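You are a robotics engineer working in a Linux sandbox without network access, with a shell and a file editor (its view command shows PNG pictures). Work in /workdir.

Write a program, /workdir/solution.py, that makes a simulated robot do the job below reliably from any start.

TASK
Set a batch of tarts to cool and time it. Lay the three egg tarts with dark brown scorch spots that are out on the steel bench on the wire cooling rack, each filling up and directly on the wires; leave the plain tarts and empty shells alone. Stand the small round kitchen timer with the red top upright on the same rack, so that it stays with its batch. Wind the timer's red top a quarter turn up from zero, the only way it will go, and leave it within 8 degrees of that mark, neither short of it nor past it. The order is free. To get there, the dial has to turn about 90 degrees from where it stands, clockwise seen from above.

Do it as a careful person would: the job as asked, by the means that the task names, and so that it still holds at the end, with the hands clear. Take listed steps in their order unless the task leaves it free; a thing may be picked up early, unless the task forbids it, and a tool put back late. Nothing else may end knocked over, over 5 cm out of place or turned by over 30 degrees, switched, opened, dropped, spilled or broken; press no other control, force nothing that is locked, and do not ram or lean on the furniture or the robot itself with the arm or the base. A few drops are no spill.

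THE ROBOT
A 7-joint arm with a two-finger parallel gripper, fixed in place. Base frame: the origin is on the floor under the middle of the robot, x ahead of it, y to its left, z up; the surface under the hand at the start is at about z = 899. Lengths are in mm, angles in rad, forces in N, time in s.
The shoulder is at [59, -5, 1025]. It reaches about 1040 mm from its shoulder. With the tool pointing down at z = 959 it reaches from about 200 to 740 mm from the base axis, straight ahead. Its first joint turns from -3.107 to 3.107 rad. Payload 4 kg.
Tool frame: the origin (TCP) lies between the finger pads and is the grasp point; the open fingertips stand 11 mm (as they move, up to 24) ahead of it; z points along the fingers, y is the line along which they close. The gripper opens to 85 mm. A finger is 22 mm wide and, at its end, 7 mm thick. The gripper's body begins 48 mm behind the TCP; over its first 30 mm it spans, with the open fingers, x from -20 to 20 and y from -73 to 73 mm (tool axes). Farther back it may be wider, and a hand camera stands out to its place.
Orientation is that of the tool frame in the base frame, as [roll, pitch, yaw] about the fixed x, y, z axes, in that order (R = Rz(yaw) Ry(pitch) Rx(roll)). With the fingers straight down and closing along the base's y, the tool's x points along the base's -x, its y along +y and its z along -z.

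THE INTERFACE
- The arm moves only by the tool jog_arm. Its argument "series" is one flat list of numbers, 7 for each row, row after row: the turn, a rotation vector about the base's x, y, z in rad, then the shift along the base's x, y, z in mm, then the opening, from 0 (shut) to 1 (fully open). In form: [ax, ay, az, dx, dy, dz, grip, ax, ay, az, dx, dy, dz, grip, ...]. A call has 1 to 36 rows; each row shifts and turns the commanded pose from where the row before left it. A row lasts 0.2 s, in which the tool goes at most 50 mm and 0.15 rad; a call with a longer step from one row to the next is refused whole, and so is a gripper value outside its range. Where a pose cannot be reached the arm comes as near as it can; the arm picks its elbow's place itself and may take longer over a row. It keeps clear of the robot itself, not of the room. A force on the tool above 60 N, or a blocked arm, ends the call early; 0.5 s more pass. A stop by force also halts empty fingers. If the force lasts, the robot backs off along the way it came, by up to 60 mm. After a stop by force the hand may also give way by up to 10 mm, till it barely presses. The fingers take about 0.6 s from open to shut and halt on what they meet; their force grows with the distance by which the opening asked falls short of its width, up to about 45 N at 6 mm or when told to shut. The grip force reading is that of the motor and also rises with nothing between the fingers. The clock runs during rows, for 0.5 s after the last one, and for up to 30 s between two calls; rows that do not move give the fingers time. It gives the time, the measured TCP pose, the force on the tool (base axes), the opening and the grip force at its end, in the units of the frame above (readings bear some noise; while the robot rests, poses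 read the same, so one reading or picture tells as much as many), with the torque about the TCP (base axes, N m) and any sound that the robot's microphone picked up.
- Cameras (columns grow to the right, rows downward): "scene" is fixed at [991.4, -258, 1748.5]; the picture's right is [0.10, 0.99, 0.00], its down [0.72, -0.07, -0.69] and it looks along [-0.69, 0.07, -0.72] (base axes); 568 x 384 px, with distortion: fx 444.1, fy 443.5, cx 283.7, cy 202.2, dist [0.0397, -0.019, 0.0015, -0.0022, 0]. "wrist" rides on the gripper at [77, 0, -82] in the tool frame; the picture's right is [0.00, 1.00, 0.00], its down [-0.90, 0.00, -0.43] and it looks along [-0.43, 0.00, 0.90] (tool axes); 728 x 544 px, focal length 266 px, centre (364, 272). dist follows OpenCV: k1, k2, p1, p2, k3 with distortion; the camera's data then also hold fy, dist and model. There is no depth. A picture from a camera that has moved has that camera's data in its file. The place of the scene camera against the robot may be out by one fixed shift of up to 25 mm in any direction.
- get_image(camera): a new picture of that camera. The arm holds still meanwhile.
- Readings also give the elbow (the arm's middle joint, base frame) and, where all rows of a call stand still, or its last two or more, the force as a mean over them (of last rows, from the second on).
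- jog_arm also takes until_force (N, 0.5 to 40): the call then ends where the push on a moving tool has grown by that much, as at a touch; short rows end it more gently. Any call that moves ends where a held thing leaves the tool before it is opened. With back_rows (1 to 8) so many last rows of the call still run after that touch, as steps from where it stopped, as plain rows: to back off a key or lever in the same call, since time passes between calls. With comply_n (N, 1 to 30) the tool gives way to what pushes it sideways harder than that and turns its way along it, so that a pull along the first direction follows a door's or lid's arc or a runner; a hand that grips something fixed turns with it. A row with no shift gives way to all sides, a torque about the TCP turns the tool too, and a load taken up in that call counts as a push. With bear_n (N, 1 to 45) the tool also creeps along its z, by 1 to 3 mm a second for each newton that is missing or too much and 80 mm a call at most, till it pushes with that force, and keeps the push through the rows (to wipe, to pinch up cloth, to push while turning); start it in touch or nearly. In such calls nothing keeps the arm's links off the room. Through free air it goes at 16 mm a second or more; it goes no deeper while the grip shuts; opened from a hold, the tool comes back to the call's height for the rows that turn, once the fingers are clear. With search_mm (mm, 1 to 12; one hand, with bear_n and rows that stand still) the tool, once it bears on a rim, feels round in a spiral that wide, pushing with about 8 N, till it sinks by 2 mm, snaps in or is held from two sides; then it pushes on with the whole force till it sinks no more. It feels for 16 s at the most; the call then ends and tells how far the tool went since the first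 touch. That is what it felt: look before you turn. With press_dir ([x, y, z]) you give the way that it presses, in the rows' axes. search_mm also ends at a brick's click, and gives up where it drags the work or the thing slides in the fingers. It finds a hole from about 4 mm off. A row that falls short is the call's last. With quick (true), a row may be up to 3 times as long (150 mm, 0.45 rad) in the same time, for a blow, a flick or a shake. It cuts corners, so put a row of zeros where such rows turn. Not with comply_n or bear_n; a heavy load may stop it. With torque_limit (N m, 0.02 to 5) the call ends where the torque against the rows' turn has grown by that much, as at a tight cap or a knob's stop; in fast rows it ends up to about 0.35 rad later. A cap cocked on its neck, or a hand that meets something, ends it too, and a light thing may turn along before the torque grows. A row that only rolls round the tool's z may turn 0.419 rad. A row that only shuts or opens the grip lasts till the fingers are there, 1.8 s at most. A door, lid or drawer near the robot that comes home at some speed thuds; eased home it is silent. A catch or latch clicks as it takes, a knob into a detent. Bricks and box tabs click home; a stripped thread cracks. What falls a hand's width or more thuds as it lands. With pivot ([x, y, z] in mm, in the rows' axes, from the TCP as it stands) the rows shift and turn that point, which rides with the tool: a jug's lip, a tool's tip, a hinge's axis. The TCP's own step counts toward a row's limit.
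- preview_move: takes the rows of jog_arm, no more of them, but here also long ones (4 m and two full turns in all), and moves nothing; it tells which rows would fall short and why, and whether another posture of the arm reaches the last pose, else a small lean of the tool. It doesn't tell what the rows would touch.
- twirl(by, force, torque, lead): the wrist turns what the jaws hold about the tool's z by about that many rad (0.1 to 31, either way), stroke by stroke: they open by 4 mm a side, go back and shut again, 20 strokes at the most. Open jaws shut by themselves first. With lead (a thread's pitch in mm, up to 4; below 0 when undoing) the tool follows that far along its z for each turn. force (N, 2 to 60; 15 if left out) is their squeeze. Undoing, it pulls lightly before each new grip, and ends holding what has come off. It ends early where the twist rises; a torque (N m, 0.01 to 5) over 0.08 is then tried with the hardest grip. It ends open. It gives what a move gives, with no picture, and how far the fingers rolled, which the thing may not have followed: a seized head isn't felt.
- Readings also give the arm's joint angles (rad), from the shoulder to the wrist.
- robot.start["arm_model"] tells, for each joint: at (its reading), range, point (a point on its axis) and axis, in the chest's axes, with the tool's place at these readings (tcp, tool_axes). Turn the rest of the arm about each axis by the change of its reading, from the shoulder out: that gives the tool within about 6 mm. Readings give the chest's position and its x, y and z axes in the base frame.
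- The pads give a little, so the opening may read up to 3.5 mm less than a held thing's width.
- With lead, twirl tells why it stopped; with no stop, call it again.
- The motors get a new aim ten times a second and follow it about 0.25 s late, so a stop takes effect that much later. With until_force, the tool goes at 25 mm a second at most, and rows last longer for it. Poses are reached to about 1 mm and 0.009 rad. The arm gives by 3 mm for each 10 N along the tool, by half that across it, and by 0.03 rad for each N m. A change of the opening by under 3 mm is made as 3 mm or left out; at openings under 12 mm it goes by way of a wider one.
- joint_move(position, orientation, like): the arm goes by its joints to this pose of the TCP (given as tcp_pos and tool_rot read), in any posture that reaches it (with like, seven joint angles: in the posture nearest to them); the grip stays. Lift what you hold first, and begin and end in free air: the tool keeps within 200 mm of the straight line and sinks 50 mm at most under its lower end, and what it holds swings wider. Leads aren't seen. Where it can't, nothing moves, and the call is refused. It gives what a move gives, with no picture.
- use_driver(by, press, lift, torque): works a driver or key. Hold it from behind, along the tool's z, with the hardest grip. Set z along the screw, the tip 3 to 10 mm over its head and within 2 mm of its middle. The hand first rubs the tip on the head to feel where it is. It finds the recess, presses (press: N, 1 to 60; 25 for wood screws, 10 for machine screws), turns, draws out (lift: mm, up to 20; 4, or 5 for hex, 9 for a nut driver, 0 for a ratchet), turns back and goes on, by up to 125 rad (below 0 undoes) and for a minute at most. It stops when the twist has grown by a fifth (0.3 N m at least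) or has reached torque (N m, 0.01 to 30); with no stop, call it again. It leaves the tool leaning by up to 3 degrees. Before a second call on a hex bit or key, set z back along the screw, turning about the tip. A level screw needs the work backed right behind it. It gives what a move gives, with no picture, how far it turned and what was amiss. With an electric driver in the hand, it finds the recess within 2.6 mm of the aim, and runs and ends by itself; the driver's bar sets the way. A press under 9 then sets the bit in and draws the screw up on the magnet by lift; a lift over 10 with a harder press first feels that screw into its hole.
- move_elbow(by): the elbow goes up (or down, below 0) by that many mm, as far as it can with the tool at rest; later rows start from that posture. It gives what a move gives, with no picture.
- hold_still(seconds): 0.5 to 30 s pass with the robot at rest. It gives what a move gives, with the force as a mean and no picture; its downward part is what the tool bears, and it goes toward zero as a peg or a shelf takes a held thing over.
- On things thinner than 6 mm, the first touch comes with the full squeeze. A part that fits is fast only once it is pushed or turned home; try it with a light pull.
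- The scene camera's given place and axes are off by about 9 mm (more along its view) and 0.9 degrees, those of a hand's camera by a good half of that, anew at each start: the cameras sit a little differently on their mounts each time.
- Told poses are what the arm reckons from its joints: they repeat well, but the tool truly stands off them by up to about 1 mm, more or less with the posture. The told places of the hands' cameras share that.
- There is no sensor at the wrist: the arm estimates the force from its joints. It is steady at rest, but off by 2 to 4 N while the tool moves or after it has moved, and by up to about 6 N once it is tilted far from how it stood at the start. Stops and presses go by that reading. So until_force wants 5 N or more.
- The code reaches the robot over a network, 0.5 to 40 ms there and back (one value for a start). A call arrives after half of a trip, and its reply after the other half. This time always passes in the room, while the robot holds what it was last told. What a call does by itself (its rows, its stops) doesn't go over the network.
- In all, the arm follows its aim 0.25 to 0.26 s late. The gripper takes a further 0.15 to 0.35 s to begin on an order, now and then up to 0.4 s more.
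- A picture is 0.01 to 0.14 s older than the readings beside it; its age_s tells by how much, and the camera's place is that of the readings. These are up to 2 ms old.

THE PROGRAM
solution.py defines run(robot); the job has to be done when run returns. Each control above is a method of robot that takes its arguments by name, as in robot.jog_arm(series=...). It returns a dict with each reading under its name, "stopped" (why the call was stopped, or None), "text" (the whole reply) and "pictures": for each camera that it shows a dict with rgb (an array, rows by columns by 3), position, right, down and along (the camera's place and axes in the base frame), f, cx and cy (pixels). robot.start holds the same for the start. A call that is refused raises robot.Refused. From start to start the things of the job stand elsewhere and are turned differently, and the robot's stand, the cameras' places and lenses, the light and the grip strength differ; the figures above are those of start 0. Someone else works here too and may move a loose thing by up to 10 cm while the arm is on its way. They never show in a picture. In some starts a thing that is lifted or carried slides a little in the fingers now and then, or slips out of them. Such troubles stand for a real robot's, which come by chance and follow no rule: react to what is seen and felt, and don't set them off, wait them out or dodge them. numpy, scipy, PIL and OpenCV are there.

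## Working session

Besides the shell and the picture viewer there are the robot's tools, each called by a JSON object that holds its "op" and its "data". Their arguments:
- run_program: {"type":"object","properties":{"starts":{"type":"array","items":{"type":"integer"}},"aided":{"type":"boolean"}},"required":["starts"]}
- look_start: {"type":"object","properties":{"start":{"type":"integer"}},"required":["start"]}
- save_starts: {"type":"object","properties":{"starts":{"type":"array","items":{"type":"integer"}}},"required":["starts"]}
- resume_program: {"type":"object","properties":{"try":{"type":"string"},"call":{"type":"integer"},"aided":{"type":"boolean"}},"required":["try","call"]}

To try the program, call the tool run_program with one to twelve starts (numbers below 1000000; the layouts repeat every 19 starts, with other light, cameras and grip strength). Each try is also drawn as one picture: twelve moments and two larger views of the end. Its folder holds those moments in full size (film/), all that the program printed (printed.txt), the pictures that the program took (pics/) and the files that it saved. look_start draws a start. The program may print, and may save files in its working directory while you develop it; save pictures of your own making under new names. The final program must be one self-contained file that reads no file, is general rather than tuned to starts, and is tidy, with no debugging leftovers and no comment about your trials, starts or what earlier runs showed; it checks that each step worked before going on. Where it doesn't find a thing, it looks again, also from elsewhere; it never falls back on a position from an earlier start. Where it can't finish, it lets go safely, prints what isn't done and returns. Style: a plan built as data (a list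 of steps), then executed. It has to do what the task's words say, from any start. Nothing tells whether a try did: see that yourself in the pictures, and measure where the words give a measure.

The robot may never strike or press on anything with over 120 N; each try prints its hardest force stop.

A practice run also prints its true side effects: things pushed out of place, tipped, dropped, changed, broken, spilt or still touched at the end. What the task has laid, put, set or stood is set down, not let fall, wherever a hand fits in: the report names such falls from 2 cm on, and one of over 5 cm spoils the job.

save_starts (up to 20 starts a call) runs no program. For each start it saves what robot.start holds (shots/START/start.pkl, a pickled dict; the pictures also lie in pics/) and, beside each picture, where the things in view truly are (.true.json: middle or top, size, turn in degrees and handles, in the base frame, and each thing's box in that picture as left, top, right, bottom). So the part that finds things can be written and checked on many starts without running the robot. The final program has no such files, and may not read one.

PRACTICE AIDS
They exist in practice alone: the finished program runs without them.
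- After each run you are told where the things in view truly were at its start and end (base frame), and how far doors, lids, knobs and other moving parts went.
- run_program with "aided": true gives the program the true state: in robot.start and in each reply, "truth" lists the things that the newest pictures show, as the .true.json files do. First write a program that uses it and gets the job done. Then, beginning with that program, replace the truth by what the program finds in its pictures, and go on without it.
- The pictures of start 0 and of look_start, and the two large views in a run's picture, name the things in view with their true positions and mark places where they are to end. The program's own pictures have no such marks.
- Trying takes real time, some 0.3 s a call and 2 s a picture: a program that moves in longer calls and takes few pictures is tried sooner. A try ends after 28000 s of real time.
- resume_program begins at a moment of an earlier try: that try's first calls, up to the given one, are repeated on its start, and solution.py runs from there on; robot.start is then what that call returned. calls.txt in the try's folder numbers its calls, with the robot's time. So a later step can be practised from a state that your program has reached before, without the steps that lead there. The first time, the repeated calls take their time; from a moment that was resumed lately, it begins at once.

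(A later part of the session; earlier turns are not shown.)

```bash
cd /workdir && wc -l dev/p*.py dev/dbg.py && cat dev/p0_head.py && cat runs/005_start26/printed.txt | head -150
```

```text
  102 dev/p0_head.py
  288 dev/p1_vision.py
  138 dev/p2_move.py
  456 dev/p3_job.py
   47 dev/dbg.py
 1031 total
"""Sets three scorched egg tarts and a kitchen timer on the cooling rack and winds the timer.

Lengths are in mm, angles in rad unless a name says degrees. Everything is found with the wrist
camera, whose mount is first calibrated against the robot's own fingers.
"""
import itertools
from dataclasses import dataclass

import cv2
import numpy as np
from scipy import ndimage, optimize
from scipy.spatial.transform import Rotation

UP = np.array([0.0, 0.0, 1.0])

# The robot.
SHOULDER = np.array([60.0, 0.0, 1025.0])
TOOL_LENGTH = 310.0            # wrist centre to TCP
OPEN = 85.0
NOMINAL_BENCH = 899.0          # good to about 1 cm; the camera refines it

# Outline of an open finger pad as the hand camera sees it: (start, end, outward direction), tool frame.
PAD_EDGES = [
    ((10.7, 43.0, 8.5), (10.7, 48.0, 8.5), (0, 0, 1)),
    ((4.7, 42.6, 11.5), (-5.3, 42.6, 11.5), (0, -1, 0)),
    ((-11.3, 42.6, 4.0), (-11.3, 42.6, -9.0), (0, -1, 0)),
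    ((-11.3, 42.6, -10.0), (-11.3, 42.6, -23.0), (0, -1, 0)),
    ((-11.3, 43.2, -25.2), (-11.3, 45.5, -25.2), (0, 0, -1)),
    ((7.7, 54.7, -3.0), (7.7, 54.7, -19.0), (0, 1, 0)),
]

# The rack.
RACK_HALF = np.array([200.0, 130.0])
RACK_HEIGHT = 18.0

# Places on the rack (along, across), mostly on its far half, which never overhangs the bench.
SLOTS = {
    "tart": [(-118, 55), (118, 55), (-62, -45), (62, -45), (0, -55), (-135, -40), (135, -40)],
    "timer": [(0, 52), (-40, 58), (40, 58)],
}
CARRY_LIFTS = (38.0, 60.0, 92.0)   # foot of a carried thing over the bench: the lowest that is clear

# The timer's dial, in degrees.
QUARTER_TURN = 90.0
DIAL_AIM = QUARTER_TURN + 1.0      # the clockwork runs back by a tenth of a degree each second
DIAL_TOLERANCE = 3.0
BEARINGS = np.arange(0, 360, 0.5)
SIDE_HEIGHTS = np.arange(24.0, 47.6, 0.75)


@dataclass(frozen=True)
class Kind:
    """Shape of a round thing; heights count from its foot."""
    name: str
    radius: float
    height: float
    rings: tuple               # (radius, height) of the circles that span its coloured part
    face: float                # height at which the coloured part is widest
    grasp: float               # height of the TCP when holding it


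TART = Kind("tart", 36.5, 31.0, ((33.1, 27.8), (35.8, 24.8), (34.2, 19.3)), 25.0, 24.0)
TIMER = Kind("timer", 31.0, 61.0, ((30.5, 49.0), (28.5, 55.3), (19.3, 61.4)), 52.0, 36.0)


def heading(angle):
    return np.array([np.cos(angle), np.sin(angle), 0.0])


def azimuth(point):
    return np.arctan2(point[1] - SHOULDER[1], point[0] - SHOULDER[0])


def wrap(angle):
    return (angle + np.pi) % (2 * np.pi) - np.pi


def flat_distance(a, b):
    return np.linalg.norm((np.asarray(a) - b)[..., :2], axis=-1)


def tool_axes(yaw, tilt=0.0):
    """Fingers down with the camera on the side of yaw, then swung out that way by tilt."""
    x = np.cos(tilt) * heading(yaw) + np.sin(tilt) * UP
    z = np.sin(tilt) * heading(yaw) - np.cos(tilt) * UP
    return np.column_stack([x, np.cross(z, x), z])


def hand_boxes(gap):
    """The gripper as boxes (low corner, high corner) in the tool frame."""
    half, ahead = gap / 2, min(13.0, 0.33 * (OPEN - gap))
    boxes = [((-20, -36, -78), (20, 36, -48))]
    for side in (-1, 1):
        boxes.append(((-11, side * half, ahead - 28), (11, side * (half + 11), ahead + 11)))
        boxes.append(((-17, side * (half - 6), ahead - 40), (17, side * (half + 28), ahead - 26)))
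        boxes.append(((-20, side * 20, -72), (20, side * 73, ahead - 40)))
    return np.array(boxes, float)


def box_points(box, counts=(2, 2, 2)):
    return np.array(list(itertools.product(*(np.linspace(a, b, n) for a, b, n in zip(*box, counts)))))

   . calibrate_mount  -> [-0.1  5.1 -5.8] 
   . find_rack  -> R[ 375.8 -363.9  917. ] -39.3 
   . bench_direction  -> -0.70 
   . survey () -> None (timer[ 854.2 -116.1  899. ], tart[527.4 -87.7 899. ], tart[  59.2 -703.9  899. ], tart[ 222.5 -650.8  899. ])
find the rack, the tarts and the timer: done
   . line_up (tart[527.4 -87.7 899. ]) -> (tart[523.6 -85.3 894.3], P[523.6 -85.3 918.3] y-40 t0 s0) bench 894.1
   . fit tart [-0.5 -0.   0.4] q0.77
   . grip (65.50) -> None gap 64.0 sq 2.7 at [524.8 -85.4 919.4]
   . choose_way (tart, 0.00) -> (path12 zmax0, P[ 493.1 -307.4  937.4] y-35 t0 s0) bench 894.1
   . find_rack  -> R[ 375.8 -363.9  912.1] -39.3 
   . grip (85.00) -> None gap 84.8 sq 0.0 at [ 492.9 -307.8  934.9]
   . find_rack  -> R[ 375.8 -363.9  912.1] -39.3 
   . inspect_rack () -> None (timer[ 854.2 -116.1  899. ], tart[  53.4 -704.4  894.1], tart[ 219.7 -650.1  894.1], tart[ 493.1 -310.4  912.1])
put a tart on the rack: done
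   . line_up (tart[ 219.7 -650.1  894.1]) -> (tart[ 224.5 -648.7  894.4], P[ 224.5 -648.7  918.4] y-40 t15 s0) bench 894.3
   . fit tart [-0.   0.3 -0.4] q0.65
   . grip (65.50) -> None gap 63.7 sq 3.7 at [ 224.1 -648.8  920.9]
   . choose_way (tart, 0.26) -> (path11 zmax0, P[ 343.6 -490.   938.9] y-60 t15 s0) bench 894.3
   . find_rack  -> R[ 375.8 -363.9  912.3] -39.3 
   . grip (85.00) -> None gap 85.1 sq 0.0 at [ 343.1 -491.2  936.6]
   . find_rack  -> R[ 375.8 -363.9  912.3] -39.3 
   . inspect_rack () -> None (timer[ 854.2 -116.1  899. ], tart[  54.4 -704.5  894.3], tart[ 342.6 -492.3  912.3], tart[ 493.5 -310.3  912.3])
put a tart on the rack: done
   . line_up (tart[  54.4 -704.5  894.3]) -> (tart[  61.  -704.   896.7], P[  61.  -704.   920.7] y-55 t15 s0) bench 895.2
   . fit tart [ 0.4 -0.1 -0.8] q0.72
   . grip (65.50) -> None gap 64.3 sq 3.0 at [  60.4 -704.3  922.1]
   . choose_way (tart, 0.26) -> (path16 zmax0, P[ 259.3 -443.   940.1] y-66 t15 s0) bench 895.2
   . find_rack  -> R[ 375.8 -363.9  913.2] -39.3 
   . grip (85.00) -> None gap 85.1 sq 0.1 at [ 259.8 -443.6  937.8]
   . find_rack  -> R[ 375.8 -363.9  913.2] -39.3 
   . inspect_rack () -> None (timer[ 854.2 -116.1  899. ], tart[ 259.8 -443.7  913.2], tart[ 342.8 -491.8  913.2], tart[ 493.3 -310.4  913.2])
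put a tart on the rack: done
   . line_up (timer[ 854.2 -116.1  899. ]) -> (timer[ 854.7 -113.8  895.7], P[ 854.7 -113.8  931.7] y-40 t45 s0) bench 895.2
   ! t 104.6 stopped in row 6: the force on the tool changed by as much as was asked; the commanded pose now lies on the ro [ 840.7 -100.6  950.7] [-3.9, -1.4, -2.9]
put a timer on the rack: stopped in row 6: the force on the tool changed by as much as was asked; the commanded pose now lies on the row's line, as far along as the tool got
   . grip (85.00) -> None gap 85.1 sq 0.1 at [ 839.9 -101.3  950.8]
   . line_up (timer[ 854.7 -113.8  895.7]) -> (timer[ 854.7 -113.9  895.5], P[ 854.7 -113.9  931.5] y-40 t45 s0) bench 895.2
   . fit timer [-0.2  0.3  1. ] q0.55
   . grip (50.00) -> None gap 61.6 sq 35.4 at [ 855.3 -114.1  932.2]
   . choose_way (timer, 0.79) -> (path26 zmax0, P[ 416.  -396.8  950.2] y-33 t45 s0) bench 895.2
   . find_rack  -> R[ 375.8 -363.9  913.2] -39.3 
   . grip (85.00) -> None gap 85.1 sq 0.0 at [ 417.4 -397.1  950.1]
   . find_rack  -> R[ 375.8 -363.9  913.2] -39.3 
   . inspect_rack () -> None (tart[ 259.7 -443.6  913.2], tart[ 342.5 -491.7  913.2], tart[ 493.1 -310.6  913.2], timer[ 416.  -397.6  913.2])
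put a timer on the rack: done
   . fit timer [-0.1  0.   0.1] q1.00
   . fit timer [0. 0. 0.] q1.00
   . fit timer [ 0.  -0.1  0.1] q1.00
   . fit timer [ 0.1 -0.   0. ] q1.00
   . fit timer [ 0.  -0.1 -0. ] q1.00
   . read_side  -> (A, A, 104.00) 
   . dial_turn  -> (0.00, 1.00) 
   . fit timer [-0.2 -0.  -0.3] q1.00
   . grip (50.00) -> None gap 62.1 sq 35.3 at [ 416.6 -395.8  969.9]
   . grip (85.00) -> None gap 84.8 sq 0.0 at [ 419.3 -396.8  968.8]
   . turn_dial ([ 417.1 -396.1  914. ], 92.00) -> None bench 895.5
   . fit timer [-0.1  0.1  0.1] q1.00
   . read_side  -> (A, A, 97.00) 
   . dial_turn  -> (84.00, 0.84) 
   . fit timer [ 1.6 -0.5 -0.1] q1.00
   . grip (50.00) -> None gap 61.6 sq 35.5 at [ 417.2 -396.8  970.8]
   . grip (85.00) -> None gap 85.1 sq 0.0 at [ 418.6 -398.6  970.5]
   . turn_dial ([ 417.1 -396.1  914. ], 8.00) -> None bench 895.6
   . fit timer [-0.   0.1  0. ] q1.00
   . read_side  -> (A, A, 93.50) 
   . fit timer [-0.  0.  0.] q1.00
   . fit timer [-0.1 -0.1  0.1] q1.00
   . fit timer [ 0.1 -0.1  0.1] q1.00
   . fit timer [0.1 0.1 0. ] q1.00
   . fit timer [-0.1  0.   0. ] q1.00
   . read_side  -> (A, A, 93.50) 
   . dial_turn  -> (84.00, 0.89) 
   . fit timer [-0.6 -0.1 -0. ] q1.00
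   . grip (50.00) -> None gap 62.1 sq 35.7 at [ 418.4 -399.8  971.8]
   . grip (85.00) -> None gap 85.1 sq 0.0 at [ 419.5 -401.2  971.6]
   . turn_dial ([ 419.6 -399.7  914.1], 8.00) -> None bench 895.8
   . fit timer [-0.   0.   0.1] q1.00
   . read_side  -> (A, A, 91.00) 
   . dial_turn  -> (87.00, 0.84) 
   . fit timer [ 0.5 -2.2 -0.3] q1.00
   . grip (50.00) -> None gap 62.1 sq 35.9 at [ 419.5 -399.8  971.4]
   . grip (85.00) -> None gap 85.1 sq 0.1 at [ 421.  -400.4  971. ]
   . turn_dial ([ 419.6 -399.7  914.1], 5.00) -> None bench 895.8
   . fit timer [-0.  0.  0.] q1.00
   . read_side  -> (A, A, 90.00) 
   . fit timer [-0.1  0.   0.1] q1.00
   . fit timer [-0.1 -0.1  0.1] q1.00
   . fit timer [ 0.1 -0.1  0.1] q1.00
   . fit timer [0.  0.  0.1] q1.00
   . fit timer [-0.1  0.1  0.1] q1.00
   . read_side  -> (A, A, 90.00) 
   . dial_turn  -> (86.50, 0.85) 
wind the timer: the dial stands at 86 degrees
   . grip (85.00) -> None gap 85.1 sq 0.0 at [ 416.9 -350.2  999.8]
   . fit timer [-0.2  0.   0.1] q1.00
   . fit timer [-0.1 -0.1  0.1] q1.00
   . fit timer [-0.  -0.   0.1] q1.00
   . fit timer [ 0.1 -0.  -0. ] q1.00
   . fit timer [-0.   0.1  0.1] q1.00
   . read_side  -> (A, A, 90.00) 
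   . dial_turn  -> (84.00, 0.87) 
   . fit timer [-0.8 -0.2 -0.2] q1.00
   . grip (50.00) -> None gap 62.1 sq 36.0 at [ 422.9 -402.3  972.1]
   . grip (85.00) -> None gap 84.8 sq 0.0 at [ 423.8 -403.6  971.5]
   . turn_dial ([ 422.6 -402.1  914.2], 8.00) -> None bench 895.8
   . fit timer [0.  0.2 0.1] q1.00
   . read_side  -> (A, A, 87.50) 
   . dial_turn  -> (87.00, 0.85) 
   . fit timer [ 0.8 -1.3 -0.3] q1.00
   . grip (50.00) -> None gap 61.6 sq 35.9 at [ 422.9 -402.5  971.3]
   . grip (85.00) -> None gap 85.1 sq 0.0 at [ 424.9 -403.8  970.4]
   . turn_dial ([ 422.6 -402.1  914.2], 5.00) -> None bench 895.8
   . fit timer [0.  0.1 0.1] q1.00
   . read_side  -> (A, A, 86.00) 
   . fit timer [ 0. -0.  0.] q1.00
   . fit timer [-0. -0.  0.] q1.00
   . fit timer [ 0.  -0.   0.1] q1.00
   . fit timer [0.1 0.  0.1] q1.00
   . fit timer [-0.   0.1  0.1] q1.00
   . read_side  -> (A, A, 86.00) 
   . dial_turn  -> (87.00, 0.86) 
   . fit timer [-0.6 -0.  -0.1] q1.00
   . grip (50.00) -> None gap 61.6 sq 35.8 at [ 425.9 -404.7  971.2]
   . grip (85.00) -> None gap 85.1 sq 0.1 at [ 427.1 -406.6  970.8]
   . turn_dial ([ 426.3 -404.9  914.2], 5.00) -> None bench 895.9
   . fit timer [-0.   0.   0.1] q1.00
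   . read_side  -> (A, A, 84.00) 
   . fit timer [-0.1  0.   0.1] q1.00
   . fit timer [-0.  -0.1  0.1] q1.00
   . fit timer [ 0.  -0.   0.1] q1.00
   . fit timer [0.1 0.1 0. ] q1.00
   . fit timer [-0.   0.1  0. ] q1.00
   . read_side  -> (A, A, 84.00) 
   . dial_turn  -> (86.00, 0.86) 
   . fit timer [-0.7  0.2 -0.4] q1.00
   . grip (50.00) -> None gap 61.1 sq 35.9 at [ 427.3 -407.2  971.4]
   . grip (85.00) -> None gap 85.1 sq 0.2 at [ 428.  -410.   971.2]
   . turn_dial ([ 427.6 -407.   914.2], 6.00) -> None bench 895.9
   . fit timer [0.  0.  0.1] q1.00
   . read_side  -> (A, A, 80.50) 
   . fit timer [-0.  0.  0.] q1.00
   . fit timer [-0.  -0.1  0. ] q1.00
   . fit timer [-0. -0.  0.] q1.00
   . fit timer [ 0.1 -0.   0.1] q1.00
   . fit timer [-0.   0.2  0.1] q1.00
   . read_side  -> (A, A, 80.00) 
   . dial_turn  -> (84.00, 0.87) 
wind the timer: the dial stands at 84 degrees
   . grip (85.00) -> None gap 85.1 sq 0.1 at [ 422.2 -358.6  998.6]
   . fit timer [-0.1 -0.   0.1] q1.00
```

```bash
cd /workdir && cat dev/p2_move.py dev/p3_job.py dev/dbg.py dev/build.sh
```

```text
# ---------------------------------------------------------------------------------------------
# Moving
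# ---------------------------------------------------------------------------------------------

class Trouble(Exception):
    """A step did not work out this time."""


@dataclass
class Pose:
    position: np.ndarray
    yaw: float
    tilt: float = 0.0

    @property
    def axes(self):
        return tool_axes(self.yaw, self.tilt)

    @property
    def twist(self):
        """Yaw against the arm's own direction; the last joint cannot pass half a turn of it."""
        return wrap(self.yaw - azimuth(self.position))

    def shifted(self, by):
        return Pose(self.position + by, self.yaw, self.tilt)

    def backed(self, distance):
        return self.shifted(-distance * self.axes[:, 2])

    def strain(self):
        """By how many mm the wrist would lie outside its comfortable range."""
        wrist = self.position - TOOL_LENGTH * self.axes[:, 2] - SHOULDER
        return max(0.0, np.linalg.norm(wrist) - 705, 250 - np.linalg.norm(wrist[:2]))


def around_base(angle, radius, z, twist, tilt):
    position = np.append(SHOULDER[:2], z) + radius * heading(angle)
    return Pose(position, angle + twist, tilt)


def polar(pose):
    return np.array([azimuth(pose.position), flat_distance(pose.position, SHOULDER), pose.position[2],
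                     pose.twist, pose.tilt])


class Arm:
    """The robot's controls, in terms of poses."""

    def __init__(self, robot):
        self.robot, self.opening = robot, OPEN
        self.read(robot.start)

    def read(self, reply):
        self.tcp = np.array(reply["tcp_pos"], float)
        self.axes = Rotation.from_euler("xyz", reply["tool_rot"]).as_matrix()
        self.gap, self.squeeze = reply["finger_gap"], reply["grasp_force"]
        return reply["stopped"]

    @property
    def pose(self):
        yaw = np.arctan2(self.axes[0, 1], -self.axes[1, 1])
        return Pose(self.tcp, yaw, np.arcsin(np.clip(self.axes[2, 0], -1, 1)))

    def jog(self, rows, **options):
        """Runs rows of turn and shift. Returns why they were stopped, or None."""
        for first in range(0, len(rows), 36):
            series = [float(v) for row in rows[first:first + 36] for v in (*row, self.opening / OPEN)]
            stopped = self.read(self.robot.jog_arm(series=series, **options))
            if stopped:
                return stopped
        return None

    def try_path(self, poses, step, **options):
        rows, position, axes = [], self.tcp, self.axes
        for pose in poses:
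            turn, shift = Rotation.from_matrix(pose.axes @ axes.T).as_rotvec(), pose.position - position
            count = int(max(np.linalg.norm(shift) / step, np.linalg.norm(turn) * 300 / step)) + 1
            rows += [np.concatenate([turn, shift]) / count] * count
            position, axes = pose.position, pose.axes
        return self.jog(rows, **options)

    def follow(self, poses, step=40.0, **options):
        stopped = self.try_path(poses, step, **options)
        if stopped:
            raise Trouble(stopped)
        if np.linalg.norm(self.tcp - poses[-1].position) > 15:
            raise Trouble("the arm fell short of its goal")

    def travel(self, goal, safe_z):
        """Takes the empty hand to a pose; longer ways go high and close round the base."""
        stops = [polar(self.pose), polar(goal)]
        if flat_distance(self.tcp, goal.position) > 160:
            stops[1:1] = [np.array([a, min(r, 500), max(z, safe_z), *rest]) for a, r, z, *rest in stops]
        path = []
        for start, end in zip(stops, stops[1:]):
            count = int(np.abs((end - start) * [500, 1, 1, 300, 300]).max() / 30) + 1
            path += [around_base(*values) for values in np.linspace(start, end, count + 1)[1:]]
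        self.follow(path, step=44.0)

    def unfold(self, goal):
        """Goes to a pose high over the bench in a plain elbow-up posture."""
        self.follow([self.pose.shifted((goal.position[2] - self.tcp[2]) * UP)])
        posture = [azimuth(goal.position), 0.3, 0.0, 1.3, 0.0, 1.5, goal.twist]
        try:
            self.read(self.robot.joint_move(
                position=goal.position.tolist(), like=[float(q) for q in posture],
                orientation=Rotation.from_matrix(goal.axes).as_euler("xyz").tolist()))
        except self.robot.Refused:
            self.travel(goal, goal.position[2])

    def grip(self, opening):
        self.opening = opening
        self.jog([np.zeros(6)] * 2)


# ---------------------------------------------------------------------------------------------
# Keeping clear
# ---------------------------------------------------------------------------------------------

def hand_points(gap):
    """Points on the gripper, its camera and the wrist, in the tool frame."""
    boxes = list(hand_boxes(gap)) + [((62, -48, -112), (92, 48, -75)), ((-40, -40, -170), (40, 40, -80))]
    return np.vstack([box_points(box, (3, 3, 3)) for box in boxes])


def clearance(points, posts):
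    """Least distance between points and upright cylinders given as rows of x, y, top, radius."""
    if not len(posts):
        return np.inf
    sideways = flat_distance(points[:, None], posts[:, :3]) - posts[:, 3]
    return float(np.maximum(sideways, points[:, None, 2] - posts[:, 2]).min())


def crowding(room, wanted):
    """Cost of having less room than wanted."""
    return 0.25 * max(0.0, wanted - room) ** 2


# ---------------------------------------------------------------------------------------------
# The job
# ---------------------------------------------------------------------------------------------

@dataclass(eq=False)
class Thing:
    kind: Kind
    foot: np.ndarray
    seen_from: float           # distance of the camera


class Job:
    """What is known about the bench, and the steps that change it."""

    def __init__(self, robot):
        self.arm = Arm(robot)
        self.mount = None
        self.bench, self.bench_weight = NOMINAL_BENCH, 0.01
        self.rack = None
        self.inward = None         # direction from the bench's front to its back
        self.open_depth = None     # up to this depth nothing tall stands on the bench
        self.things = []
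        self.held = None           # height of the TCP over the foot of what it holds
        self.scale_at_zero = None
        self.dial = 0.0

    # What is where ---------------------------------------------------------------------------

    def snap(self):
        picture = self.arm.robot.get_image(camera="wrist")["pictures"]["wrist"]
        mount = np.zeros(3) if self.mount is None else self.mount
        return View(picture, self.arm.tcp, self.arm.axes, self.arm.gap, mount)

    def look(self):
        view = self.snap()
        self.note(view)
        return view

    def support(self, point):
        """Height of what a thing at this place stands on."""
        return self.bench + RACK_HEIGHT * (self.rack is not None and self.rack.margin(point) > 0)

    def identify(self, view, kind, foot):
        """The thing that a round patch shows, or None if it is not one of the job's."""
        foot, quality = fit_outline(view, kind, foot, 15.0)
        ray = foot + kind.face * UP - view.origin
        distance, rise = np.linalg.norm(ray), foot[2] - self.support(foot)
        if quality < 0.6 or abs(rise) > 18 + 0.03 * distance or flat_distance(foot, SHOULDER) > 920:
            return None
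        if kind is TART and scorched_share(view, foot) < 0.012:
            return None
        if distance > 300:
            return Thing(kind, foot - ray * rise / ray[2], distance)
        if quality > 0.9 and abs(self.rack.margin(foot)) > kind.radius:
            weight = (150 / distance) ** 4
            self.bench_weight += weight
            self.bench += rise * weight / self.bench_weight
            self.rack.centre[2] = self.bench + RACK_HEIGHT
        return Thing(kind, foot, distance)

    def note(self, view):
        """Brings the list of things up to date with a picture."""
        for kind in (TART, TIMER):
            mask = colour_mask(view, kind)
            for thing in [t for t in self.things if t.kind is kind]:
                disc = level_grid(thing.foot, 20, 4.0, thing.foot[2] + kind.face)
                if view.at(view.free, disc).min() > 0.5 and view.at(mask, disc).mean() < 0.5:
                    self.things.remove(thing)
            for foot in round_patches(view, kind, self.bench + RACK_HEIGHT / 2):
                new = self.identify(view, kind, foot)
                if new is None:
                    continue
                same = [t for t in self.things
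                        if t.kind is kind and (kind is TIMER or flat_distance(t.foot, new.foot) < 50)]
                if not any(t.seen_from < 0.7 * new.seen_from and flat_distance(t.foot, new.foot) < 12 for t in same):
                    self.things = [t for t in self.things if t not in same] + [new]

    def in_place(self, thing):
        if abs(thing.foot[2] - self.rack.centre[2]) > 9:
            return False
        if thing.kind is TIMER:
            return any(flat_distance(thing.foot, self.rack.point(*slot)) < 30 for slot in SLOTS["timer"])
        return self.rack.margin(thing.foot) > thing.kind.radius + 12

    def missing(self, kind):
        """How many things of a kind the rack still lacks."""
        return (3 if kind is TART else 1) - sum(t.kind is kind and self.in_place(t) for t in self.things)

    def waiting(self, kind):
        """The things of a kind that are still to be fetched, nearest to the rack first."""
        things = [t for t in self.things if t.kind is kind and not self.in_place(t)]
        return sorted(things, key=self.distance_to_rack)[:max(0, self.missing(kind))]

    def distance_to_rack(self, thing):
        return flat_distance(thing.foot, self.rack.centre)

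    def all_found(self):
        return self.rack is not None and all(len(self.waiting(k)) >= self.missing(k) for k in (TART, TIMER))

    def posts(self, but=None):
        return np.array([[*t.foot[:2], t.foot[2] + t.kind.height, t.kind.radius]
                         for t in self.things if t is not but]).reshape(-1, 4)

    def go(self, pose):
        self.arm.travel(pose, self.bench + 180)

    def survey(self):
        """Sweeps the camera over the bench; sweeps again from elsewhere if something is missing."""
        sweeps = [(np.arange(55, -96, -30), 430, 300, 90), (np.arange(-110, 71, 30), 480, 240, -90)]
        for angles, radius, height, twist in sweeps:
            poses = [around_base(a, radius, self.bench + height, np.radians(twist), 0.2) for a in np.radians(angles)]
            if self.mount is None:
                self.arm.unfold(poses[0])
            views = []
            for pose in poses:
                self.go(pose)
                views.append(self.snap())
            if self.mount is None:
                self.mount = calibrate_mount(views)
                for view in views:
                    view.set_mount(self.mount)
            self.rack = find_rack(views, np.array([250, -100, self.bench + RACK_HEIGHT]), 660, self.rack)
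            if self.rack is None:
                continue
            if self.inward is None:
                self.inward = bench_direction(views, self.rack)
                self.open_depth = self.rack.centre @ heading(self.inward) + 150
            for view in views:
                self.note(view)
            if self.all_found():
                return
        raise Trouble("not everything was found")

    def inspect_rack(self):
        """Looks down on the rack and on what stands on it."""
        self.go(Pose(self.rack.centre + 275 * UP, self.rack.yaw))
        view = self.snap()
        rack = find_rack([view], self.rack.centre, 360, self.rack)
        if rack is None:
            return self.survey()
        self.rack = rack
        self.note(view)

    # Choosing poses --------------------------------------------------------------------------

    def choose_grasp(self, thing, view=None):
        """The most upright grasp that is in reach and clear of neighbours and of the bench's back."""
        posts = self.posts(but=thing)
        if view is not None:
            clutter = clutter_points(view, thing.foot, self.bench)
            clutter = clutter[flat_distance(clutter, thing.foot) > thing.kind.radius + 16]
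            posts = np.vstack([posts, np.column_stack([clutter[:, :2], np.tile((self.bench + 30, 0), (len(clutter), 1))])])
        depth_limit = max(self.open_depth, thing.foot @ heading(self.inward) + 22)
        hand, options = hand_points(OPEN), []
        for swing, lean in itertools.product(range(-90, 91, 15), (0, 15, 25, 35, 45)):
            pose = Pose(thing.foot + thing.kind.grasp * UP, self.inward + np.radians(swing), np.radians(lean))
            if abs(pose.twist) > 2.4:
                continue
            points = np.vstack([hand @ pose.axes.T + pose.backed(d).position for d in (0, 25)])
            low = points[points[:, 2] < self.bench + 100]
            on_wires = (self.rack.margin(low) > -6) & (low[:, 2] < self.rack.centre[2] + 2)
            cost = (0.1 * lean + 0.05 * abs(swing) + 5 * max(pose.strain(), pose.backed(150).strain())
                    + crowding(clearance(low, posts), 15) + 40 * on_wires.any()
                    + max(0.0, (points @ heading(self.inward)).max() - depth_limit))
            options.append((cost, pose))
        return min(options, key=lambda option: option[0])[1]

    def carry_path(self, kind, stops):
        """Poses that carry the held thing along straight legs, low where it can; and their cost."""
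        start, end = stops[0], stops[-1]
        corners = np.array([stop.position for stop in stops])
        run = np.concatenate([[0], np.cumsum(flat_distance(corners[1:], corners[:-1]))])
        turn = wrap(end.yaw - self.inward) - wrap(start.yaw - self.inward)
        rim = np.array([kind.radius * heading(a) - self.held * UP for a in np.arange(16) * np.pi / 8])
        hand, posts, poses, lifts, cost = hand_points(self.arm.gap), self.posts(), [], [], 0.01 * run[-1]
        for share in np.linspace(0, 1, int(max(run[-1], 300 * abs(turn)) / 22) + 2):
            x, y = (np.interp(share * run[-1], run, corners[:, k]) for k in (0, 1))
            pose = Pose(np.array([x, y, self.bench + self.held]), start.yaw + share * turn, end.tilt)
            points = np.vstack([hand @ pose.axes.T, rim]) + pose.position
            lifts.append(next((h for h in CARRY_LIFTS if clearance(points + h * UP, posts) > 10), CARRY_LIFTS[-1]))
            poses.append(pose)
        lifts = ndimage.maximum_filter1d(lifts, 3)
        poses = [pose.shifted(lift * UP) for pose, lift in zip(poses, lifts)]
        return cost + 0.1 * (lifts - CARRY_LIFTS[0]).sum() + 2 * max(p.strain() for p in poses), poses

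    def choose_way(self, kind, tilt):
        """The carry to the best free place on the rack, and the pose that sets the thing down."""
        here, hand, posts, landings = self.arm.pose, hand_points(OPEN), self.posts(), []
< truncated 10 characters >r along, across in SLOTS[kind.name]:
            foot, options = self.rack.point(along, across), []
            room = clearance(foot[None], posts) - kind.radius
            for swing in range(-90, 91, 15):
                pose = Pose(foot + self.held * UP, azimuth(foot) + np.radians(swing), tilt)
                options.append((0.03 * abs(swing) + 5 * pose.strain() + crowding(room, 25)
                                + crowding(clearance(hand @ pose.axes.T + pose.position, posts), 14)
                                + (8 * (across < 0) if kind is TART else 0.2 * abs(along)), pose))
            landings += sorted(options, key=lambda option: option[0])[:2]
        detours = [[]] + [[Pose(self.rack.point(a, b), 0)] for a in (-150, -40, 40, 150) for b in (-40, 130)]
        ways = []
        for cost, landing in sorted(landings, key=lambda option: option[0])[:5]:
            for detour in detours:
                extra, path = self.carry_path(kind, [here, *detour, landing])
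                ways.append((cost + extra, path, landing))
        return min(ways, key=lambda way: way[0])[1:]

    # Fetching --------------------------------------------------------------------------------

    def nearest(self, kind, point):
        things = [t for t in self.things if t.kind is kind and flat_distance(t.foot, point) < 130]
        if not things:
            raise Trouble(f"the {kind.name} is no longer there")
        return min(things, key=lambda t: flat_distance(t.foot, point))

    def sight(self, kind, point):
        """Takes a picture and returns it with the thing that it shows nearest to a point."""
        before = list(self.things)
        view = self.look()
        thing = self.nearest(kind, point)
        if thing in before and self.identify(view, kind, thing.foot) is None:
            self.things.remove(thing)
            raise Trouble(f"the {kind.name} cannot be made out")
        return view, thing

    def line_up(self, thing):
        """Brings the open hand before a thing, following it if it has moved. Returns the grasp."""
        for _ in range(4):
            self.go(self.choose_grasp(thing).backed(150))
            view, seen = self.sight(thing.kind, thing.foot)
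            if flat_distance(seen.foot, thing.foot) < 40:
                thing, grasp = seen, self.choose_grasp(seen, view)
                if abs(wrap(grasp.yaw - self.arm.pose.yaw)) + abs(grasp.tilt - self.arm.pose.tilt) > 0.1:
                    self.go(grasp.backed(150))
                self.arm.follow([grasp.backed(65)], step=25)
                view, seen = self.sight(thing.kind, thing.foot)
                if flat_distance(seen.foot, thing.foot) < 10:
                    floor = max(seen.foot[2], self.bench - 1)
                    return seen, Pose(np.append(seen.foot[:2], floor + seen.kind.grasp), grasp.yaw, grasp.tilt)
                self.arm.follow([grasp.backed(150)])
            thing = seen
        raise Trouble(f"the {thing.kind.name} does not stay put")

    def close_on(self, kind):
        """Shuts the fingers: firmly on the timer, and on a tart only till it is felt."""
        if kind is TIMER:
            self.arm.grip(50.0)
        else:
            for opening in (65.5, 62.0, 58.5):
                self.arm.grip(opening)
                if self.arm.squeeze > 1.5:
                    break
        self.check_hold(kind)

    def check_hold(self, kind):
        holding = abs(self.arm.gap - 2 * kind.radius) < 5 if kind is TIMER else self.arm.squeeze > 0.5
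        if not holding:
            self.held = None
            raise Trouble(f"the {kind.name} is not between the fingers")

    def pick_up(self, thing):
        """Grasps and lifts a thing. Returns the tilt of the hand, which it has to keep."""
        thing, grasp = self.line_up(thing)
        kind = thing.kind
        self.arm.follow([grasp.backed(45)], step=10)
        self.arm.follow([grasp], step=5, until_force=6.0)
        foot, quality = fit_outline(self.snap(), kind, thing.foot, 3.0)
        if quality < 0.15 or flat_distance(foot, thing.foot) > 7:
            raise Trouble(f"the {kind.name} has moved")
        self.close_on(kind)
        self.held = self.arm.tcp[2] - self.support(thing.foot)
        self.things.remove(thing)
        rise = max(15.0, self.bench + CARRY_LIFTS[0] - self.support(thing.foot))
        loose = grasp.shifted(4 * UP)
        if kind is TIMER:      # tall enough to stand under a knob or handle, so it is drawn out first
            self.arm.follow([loose, loose.backed((rise - 4) / np.cos(grasp.tilt))], step=5, until_force=10.0)
        else:
            self.arm.follow([loose, grasp.shifted(rise * UP)], step=8)
        self.check_hold(kind)
        return grasp.tilt

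    def set_down(self, pose):
        """Lowers the held thing till it stands, lets go and lifts the hand off."""
        self.arm.try_path([pose.shifted(-2 * UP)], 4.0, until_force=6.0)
        if self.arm.tcp[2] > pose.position[2] + 4:
            self.arm.try_path([pose.shifted(-2 * UP)], 3.0, until_force=8.0)
        self.held = None
        self.arm.grip(OPEN)
        self.arm.follow([self.arm.pose.shifted(85 * UP)], step=15)

    def carry_to_rack(self, kind, tilt):
        for _ in range(3):
            path, landing = self.choose_way(kind, tilt)
            self.arm.follow(path, step=30)
            self.check_hold(kind)
            rack = find_rack([self.snap()], self.rack.centre, 360, self.rack)
            if rack is self.rack:
                return landing
            self.rack = rack or self.rack
        raise Trouble("the rack does not stay put")

    def fetch(self, kind):
        """Puts one more thing of a kind on the rack and checks that it is there."""
        lacking = self.missing(kind)
        if lacking > 0 and not self.waiting(kind):
            self.survey()
        if not self.waiting(kind):
            return
        tilt = self.pick_up(self.waiting(kind)[0])
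        landing = self.carry_to_rack(kind, tilt)
        self.set_down(landing)
        self.inspect_rack()
        if self.missing(kind) >= lacking:
            raise Trouble(f"the {kind.name} is not on the rack as it should be")

    def recover(self):
        """Sets down whatever is held, frees the hand and looks at where it was."""
        if self.held is not None and self.arm.squeeze > 0.5:
            foot = np.append(self.arm.tcp[:2], self.support(self.arm.tcp))
            self.set_down(Pose(foot + self.held * UP, self.arm.pose.yaw, self.arm.pose.tilt))
        self.held = None
        self.arm.grip(OPEN)
        if self.rack is not None and self.arm.tcp[2] < self.bench + 140:
            pose = self.arm.pose
            rise = self.bench + 150 - self.arm.tcp[2]
            over_rack = self.rack.margin(pose.position) > 0
            self.arm.try_path([pose.shifted(rise * UP) if over_rack else pose.backed(rise / np.cos(pose.tilt))], 15.0)
            self.look()

    # Winding ---------------------------------------------------------------------------------

    def timer(self):
        placed = [t for t in self.things if t.kind is TIMER and self.in_place(t)]
        if not placed:
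            raise Trouble("the timer is not on the rack")
        return placed[0]

    def view_sides(self, twists):
        """Photographs the timer from some sides. Returns the reading of its side and its foot."""
        views, feet = [], []
        for twist in twists:
            foot = self.timer().foot
            side = azimuth(foot) + twist
            poses = [Pose(foot + out * heading(side) + 86 * UP, side, tilt) for out, tilt in ((52, -0.12), (35, 0.0))]
            self.go(min(poses, key=Pose.strain))
            view = self.look()
            foot, quality = fit_outline(view, TIMER, self.timer().foot, 3.0)
            if quality > 0.6:
                views.append(view)
                feet.append(foot)
        if len(feet) < len(twists) or np.ptp(feet, axis=0).max() > 6:
            raise Trouble("the timer was not seen steadily")
        return read_side(views, feet), np.mean(feet, axis=0)

    def view_all_round(self):
        side, foot = self.view_sides(np.radians([-144, -72, 0, 72, 144]))
        if side is None:
            raise Trouble("the timer's index line was not found")
        return side, foot

    def turn_dial(self, foot, degrees):
        """Turns the top clockwise, bearing down so that the body stays where it is."""
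        angle = np.radians(degrees)
        grasp = Pose(foot + 57 * UP, azimuth(foot) + angle / 2)
        self.go(grasp.backed(35))
        self.arm.follow([grasp.backed(33)])
        seen, quality = fit_outline(self.snap(), TIMER, foot, 3.0)
        if quality < 0.4 or flat_distance(seen, foot) > 5:
            raise Trouble("the timer has moved")
        self.arm.follow([grasp], step=5, until_force=8.0)
        self.close_on(TIMER)
        count = int(abs(angle) / 0.08) + 1
        self.arm.jog([np.zeros(6)] * 4, bear_n=18.0)
        self.arm.jog([np.array([0, 0, -angle / count, 0, 0, 0])] * count + [np.zeros(6)] * 2, bear_n=18.0)
        self.arm.grip(OPEN)
        self.arm.follow([self.arm.pose.shifted(35 * UP)], step=12)

    def read_dial(self, side):
        turn, match = dial_turn(self.scale_at_zero, side)
        if match < 0.45:
            raise Trouble("the timer's scale cannot be read")
        self.dial = turn

    def wind(self):
        """Winds the timer, and corrects it till its scale reads a quarter turn."""
        side, foot = self.view_all_round()
        if self.scale_at_zero is None:
            self.scale_at_zero = side
        self.read_dial(side)
        for _ in range(4):
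            if abs(self.dial - DIAL_AIM) <= DIAL_TOLERANCE:
                return
            self.turn_dial(foot, DIAL_AIM + 1.0 - self.dial)
            twist = np.clip(wrap(np.radians(side[2]) - azimuth(foot)), -2.6, 2.6)
            side, seen = self.view_sides([twist])
            if side is None or flat_distance(seen, foot) > 2.5:
                side, foot = self.view_all_round()
            self.read_dial(side)
        if abs(self.dial - DIAL_AIM) > DIAL_TOLERANCE:
            raise Trouble(f"the dial stands at {self.dial:.0f} degrees")

    def left_undone(self):
        if self.rack is None:
            return ["the rack was not found"]
        undone = [f"{self.missing(k)} {k.name}(s) not on the rack" for k in (TART, TIMER) if self.missing(k) > 0]
        if abs(self.dial - DIAL_AIM) > 2 * DIAL_TOLERANCE:
            undone.append(f"the timer's dial stands at {self.dial:.0f} degrees, not {QUARTER_TURN:.0f}")
        return undone


# ---------------------------------------------------------------------------------------------
# The plan
# ---------------------------------------------------------------------------------------------

@dataclass(frozen=True)
class Step:
    title: str
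    action: object
    arguments: tuple = ()
    attempts: int = 4


def make_plan(job):
    """The steps that are left: the nearest things first, and the timer wound last, since it runs."""
    kinds = [t.kind for t in sorted(job.waiting(TART) + job.waiting(TIMER), key=job.distance_to_rack)]
    for kind in (TART, TIMER):
        kinds += [kind] * (job.missing(kind) - kinds.count(kind))
    return [Step(f"put a {kind.name} on the rack", job.fetch, (kind,)) for kind in kinds] + [
        Step("wind the timer", job.wind, attempts=3),
        Step("check the rack with the hand clear", job.inspect_rack, attempts=2),
    ]


def execute(job, plan):
    for step in plan:
        for _ in range(step.attempts):
            try:
                step.action(*step.arguments)
                print(f"{step.title}: done")
                break
            except (Trouble, job.arm.robot.Refused) as trouble:
                print(f"{step.title}: {trouble}")
                try:
                    job.recover()
                except (Trouble, job.arm.robot.Refused) as worse:
                    print(f"freeing the hand: {worse}")


def run(robot):
    job = Job(robot)
    execute(job, [Step("find the rack, the tarts and the timer", job.survey, attempts=2)])
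    for _ in range(3):
        if job.rack is None or not job.left_undone():
            break
        execute(job, make_plan(job))
    undone = job.left_undone()
    print("NOT DONE: " + "; ".join(undone) if undone else f"Done; the dial reads {job.dial:.0f} degrees.")

# ---- development instrumentation ----
import pickle as _pk, time as _tm
np.set_printoptions(precision=1, suppress=True, linewidth=170)
_LOG=[]; _run=run; _TR=[None]
def _fmt(x):
    if isinstance(x,Thing): return f"{x.kind.name}{x.foot}"
    if isinstance(x,Pose): return f"P{x.position} y{np.degrees(x.yaw):.0f} t{np.degrees(x.tilt):.0f} s{x.strain():.0f}"
    if isinstance(x,Rack): return f"R{x.centre} {np.degrees(x.yaw):.1f}"
    if isinstance(x,Kind): return x.name
    if isinstance(x,View): return 'V'
    if isinstance(x,np.ndarray): return str(x) if x.size<5 else 'A'
    if isinstance(x,(list,tuple)):
        if len(x)>5 and isinstance(x[0],Pose): return f"path{len(x)} zmax{max(p.position[2] for p in x)-min(p.position[2] for p in x):.0f}"
        return '('+', '.join(_fmt(v) for v in x[:6])+')'
    if isinstance(x,(float,np.floating)): return f"{x:.2f}"
    return str(x)
def _wrap(owner,name,extra=None,args=True):
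    f=owner[name] if isinstance(owner,dict) else getattr(owner,name)
    def g(*a,**k):
        r=f(*a,**k); print('   .',name,_fmt([v for v in a if not isinstance(v,(Job,Arm))]) if args else '','->',_fmt(r),extra(a[0]) if extra else ''); return r
    if isinstance(owner,dict): owner[name]=g
    else: setattr(owner,name,g)
for n in ('calibrate_mount','find_rack','bench_direction','dial_turn','read_side'): _wrap(globals(),n,args=False)
for n in ('line_up','choose_way','turn_dial'): _wrap(Job,n,lambda j:f'bench {j.bench:.1f}')
for n in ('survey','inspect_rack'): _wrap(Job,n,lambda j:_fmt(j.things))
_wrap(Arm,'grip',lambda a:f'gap {a.gap} sq {a.squeeze} at {a.tcp}')
_fo=fit_outline
def fit_outline(v,k,f,h):
    r=_fo(v,k,f,h)
    if h<5: print('   . fit',k.name,r[0]-f,'q%.2f'%r[1])
    return r
_rd=Arm.read
def _read(self,reply):
    s=_rd(self,reply); self.t=reply['t']
    if s: print('   ! t',reply['t'],s[:110],self.tcp,reply['contact_force'])
    return s
Arm.read=_read
_sn=Job.snap
def _snap(self):
    v=_sn(self); _LOG.append(dict(t=self.arm.t,p=v.tcp,R=v.tool,gap=v.gap,origin=v.told_origin,bench=self.bench,mount=self.mount)); return v
Job.snap=_snap
def run(robot):
    t=_tm.process_time()
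    try: _run(robot)
    finally:
        _pk.dump(_LOG,open('views.pkl','wb')); print('   . cpu %.0f s, pictures %d'%(_tm.process_time()-t,len(_LOG)))
#!/bin/bash
cd /workdir; cat dev/p0_head.py dev/p1_vision.py dev/p2_move.py dev/p3_job.py > solution.py
[ "$1" = dbg ] && cat dev/dbg.py >> solution.py
python3 -c "import ast;ast.parse(open('solution.py').read())"; wc -l solution.py
```

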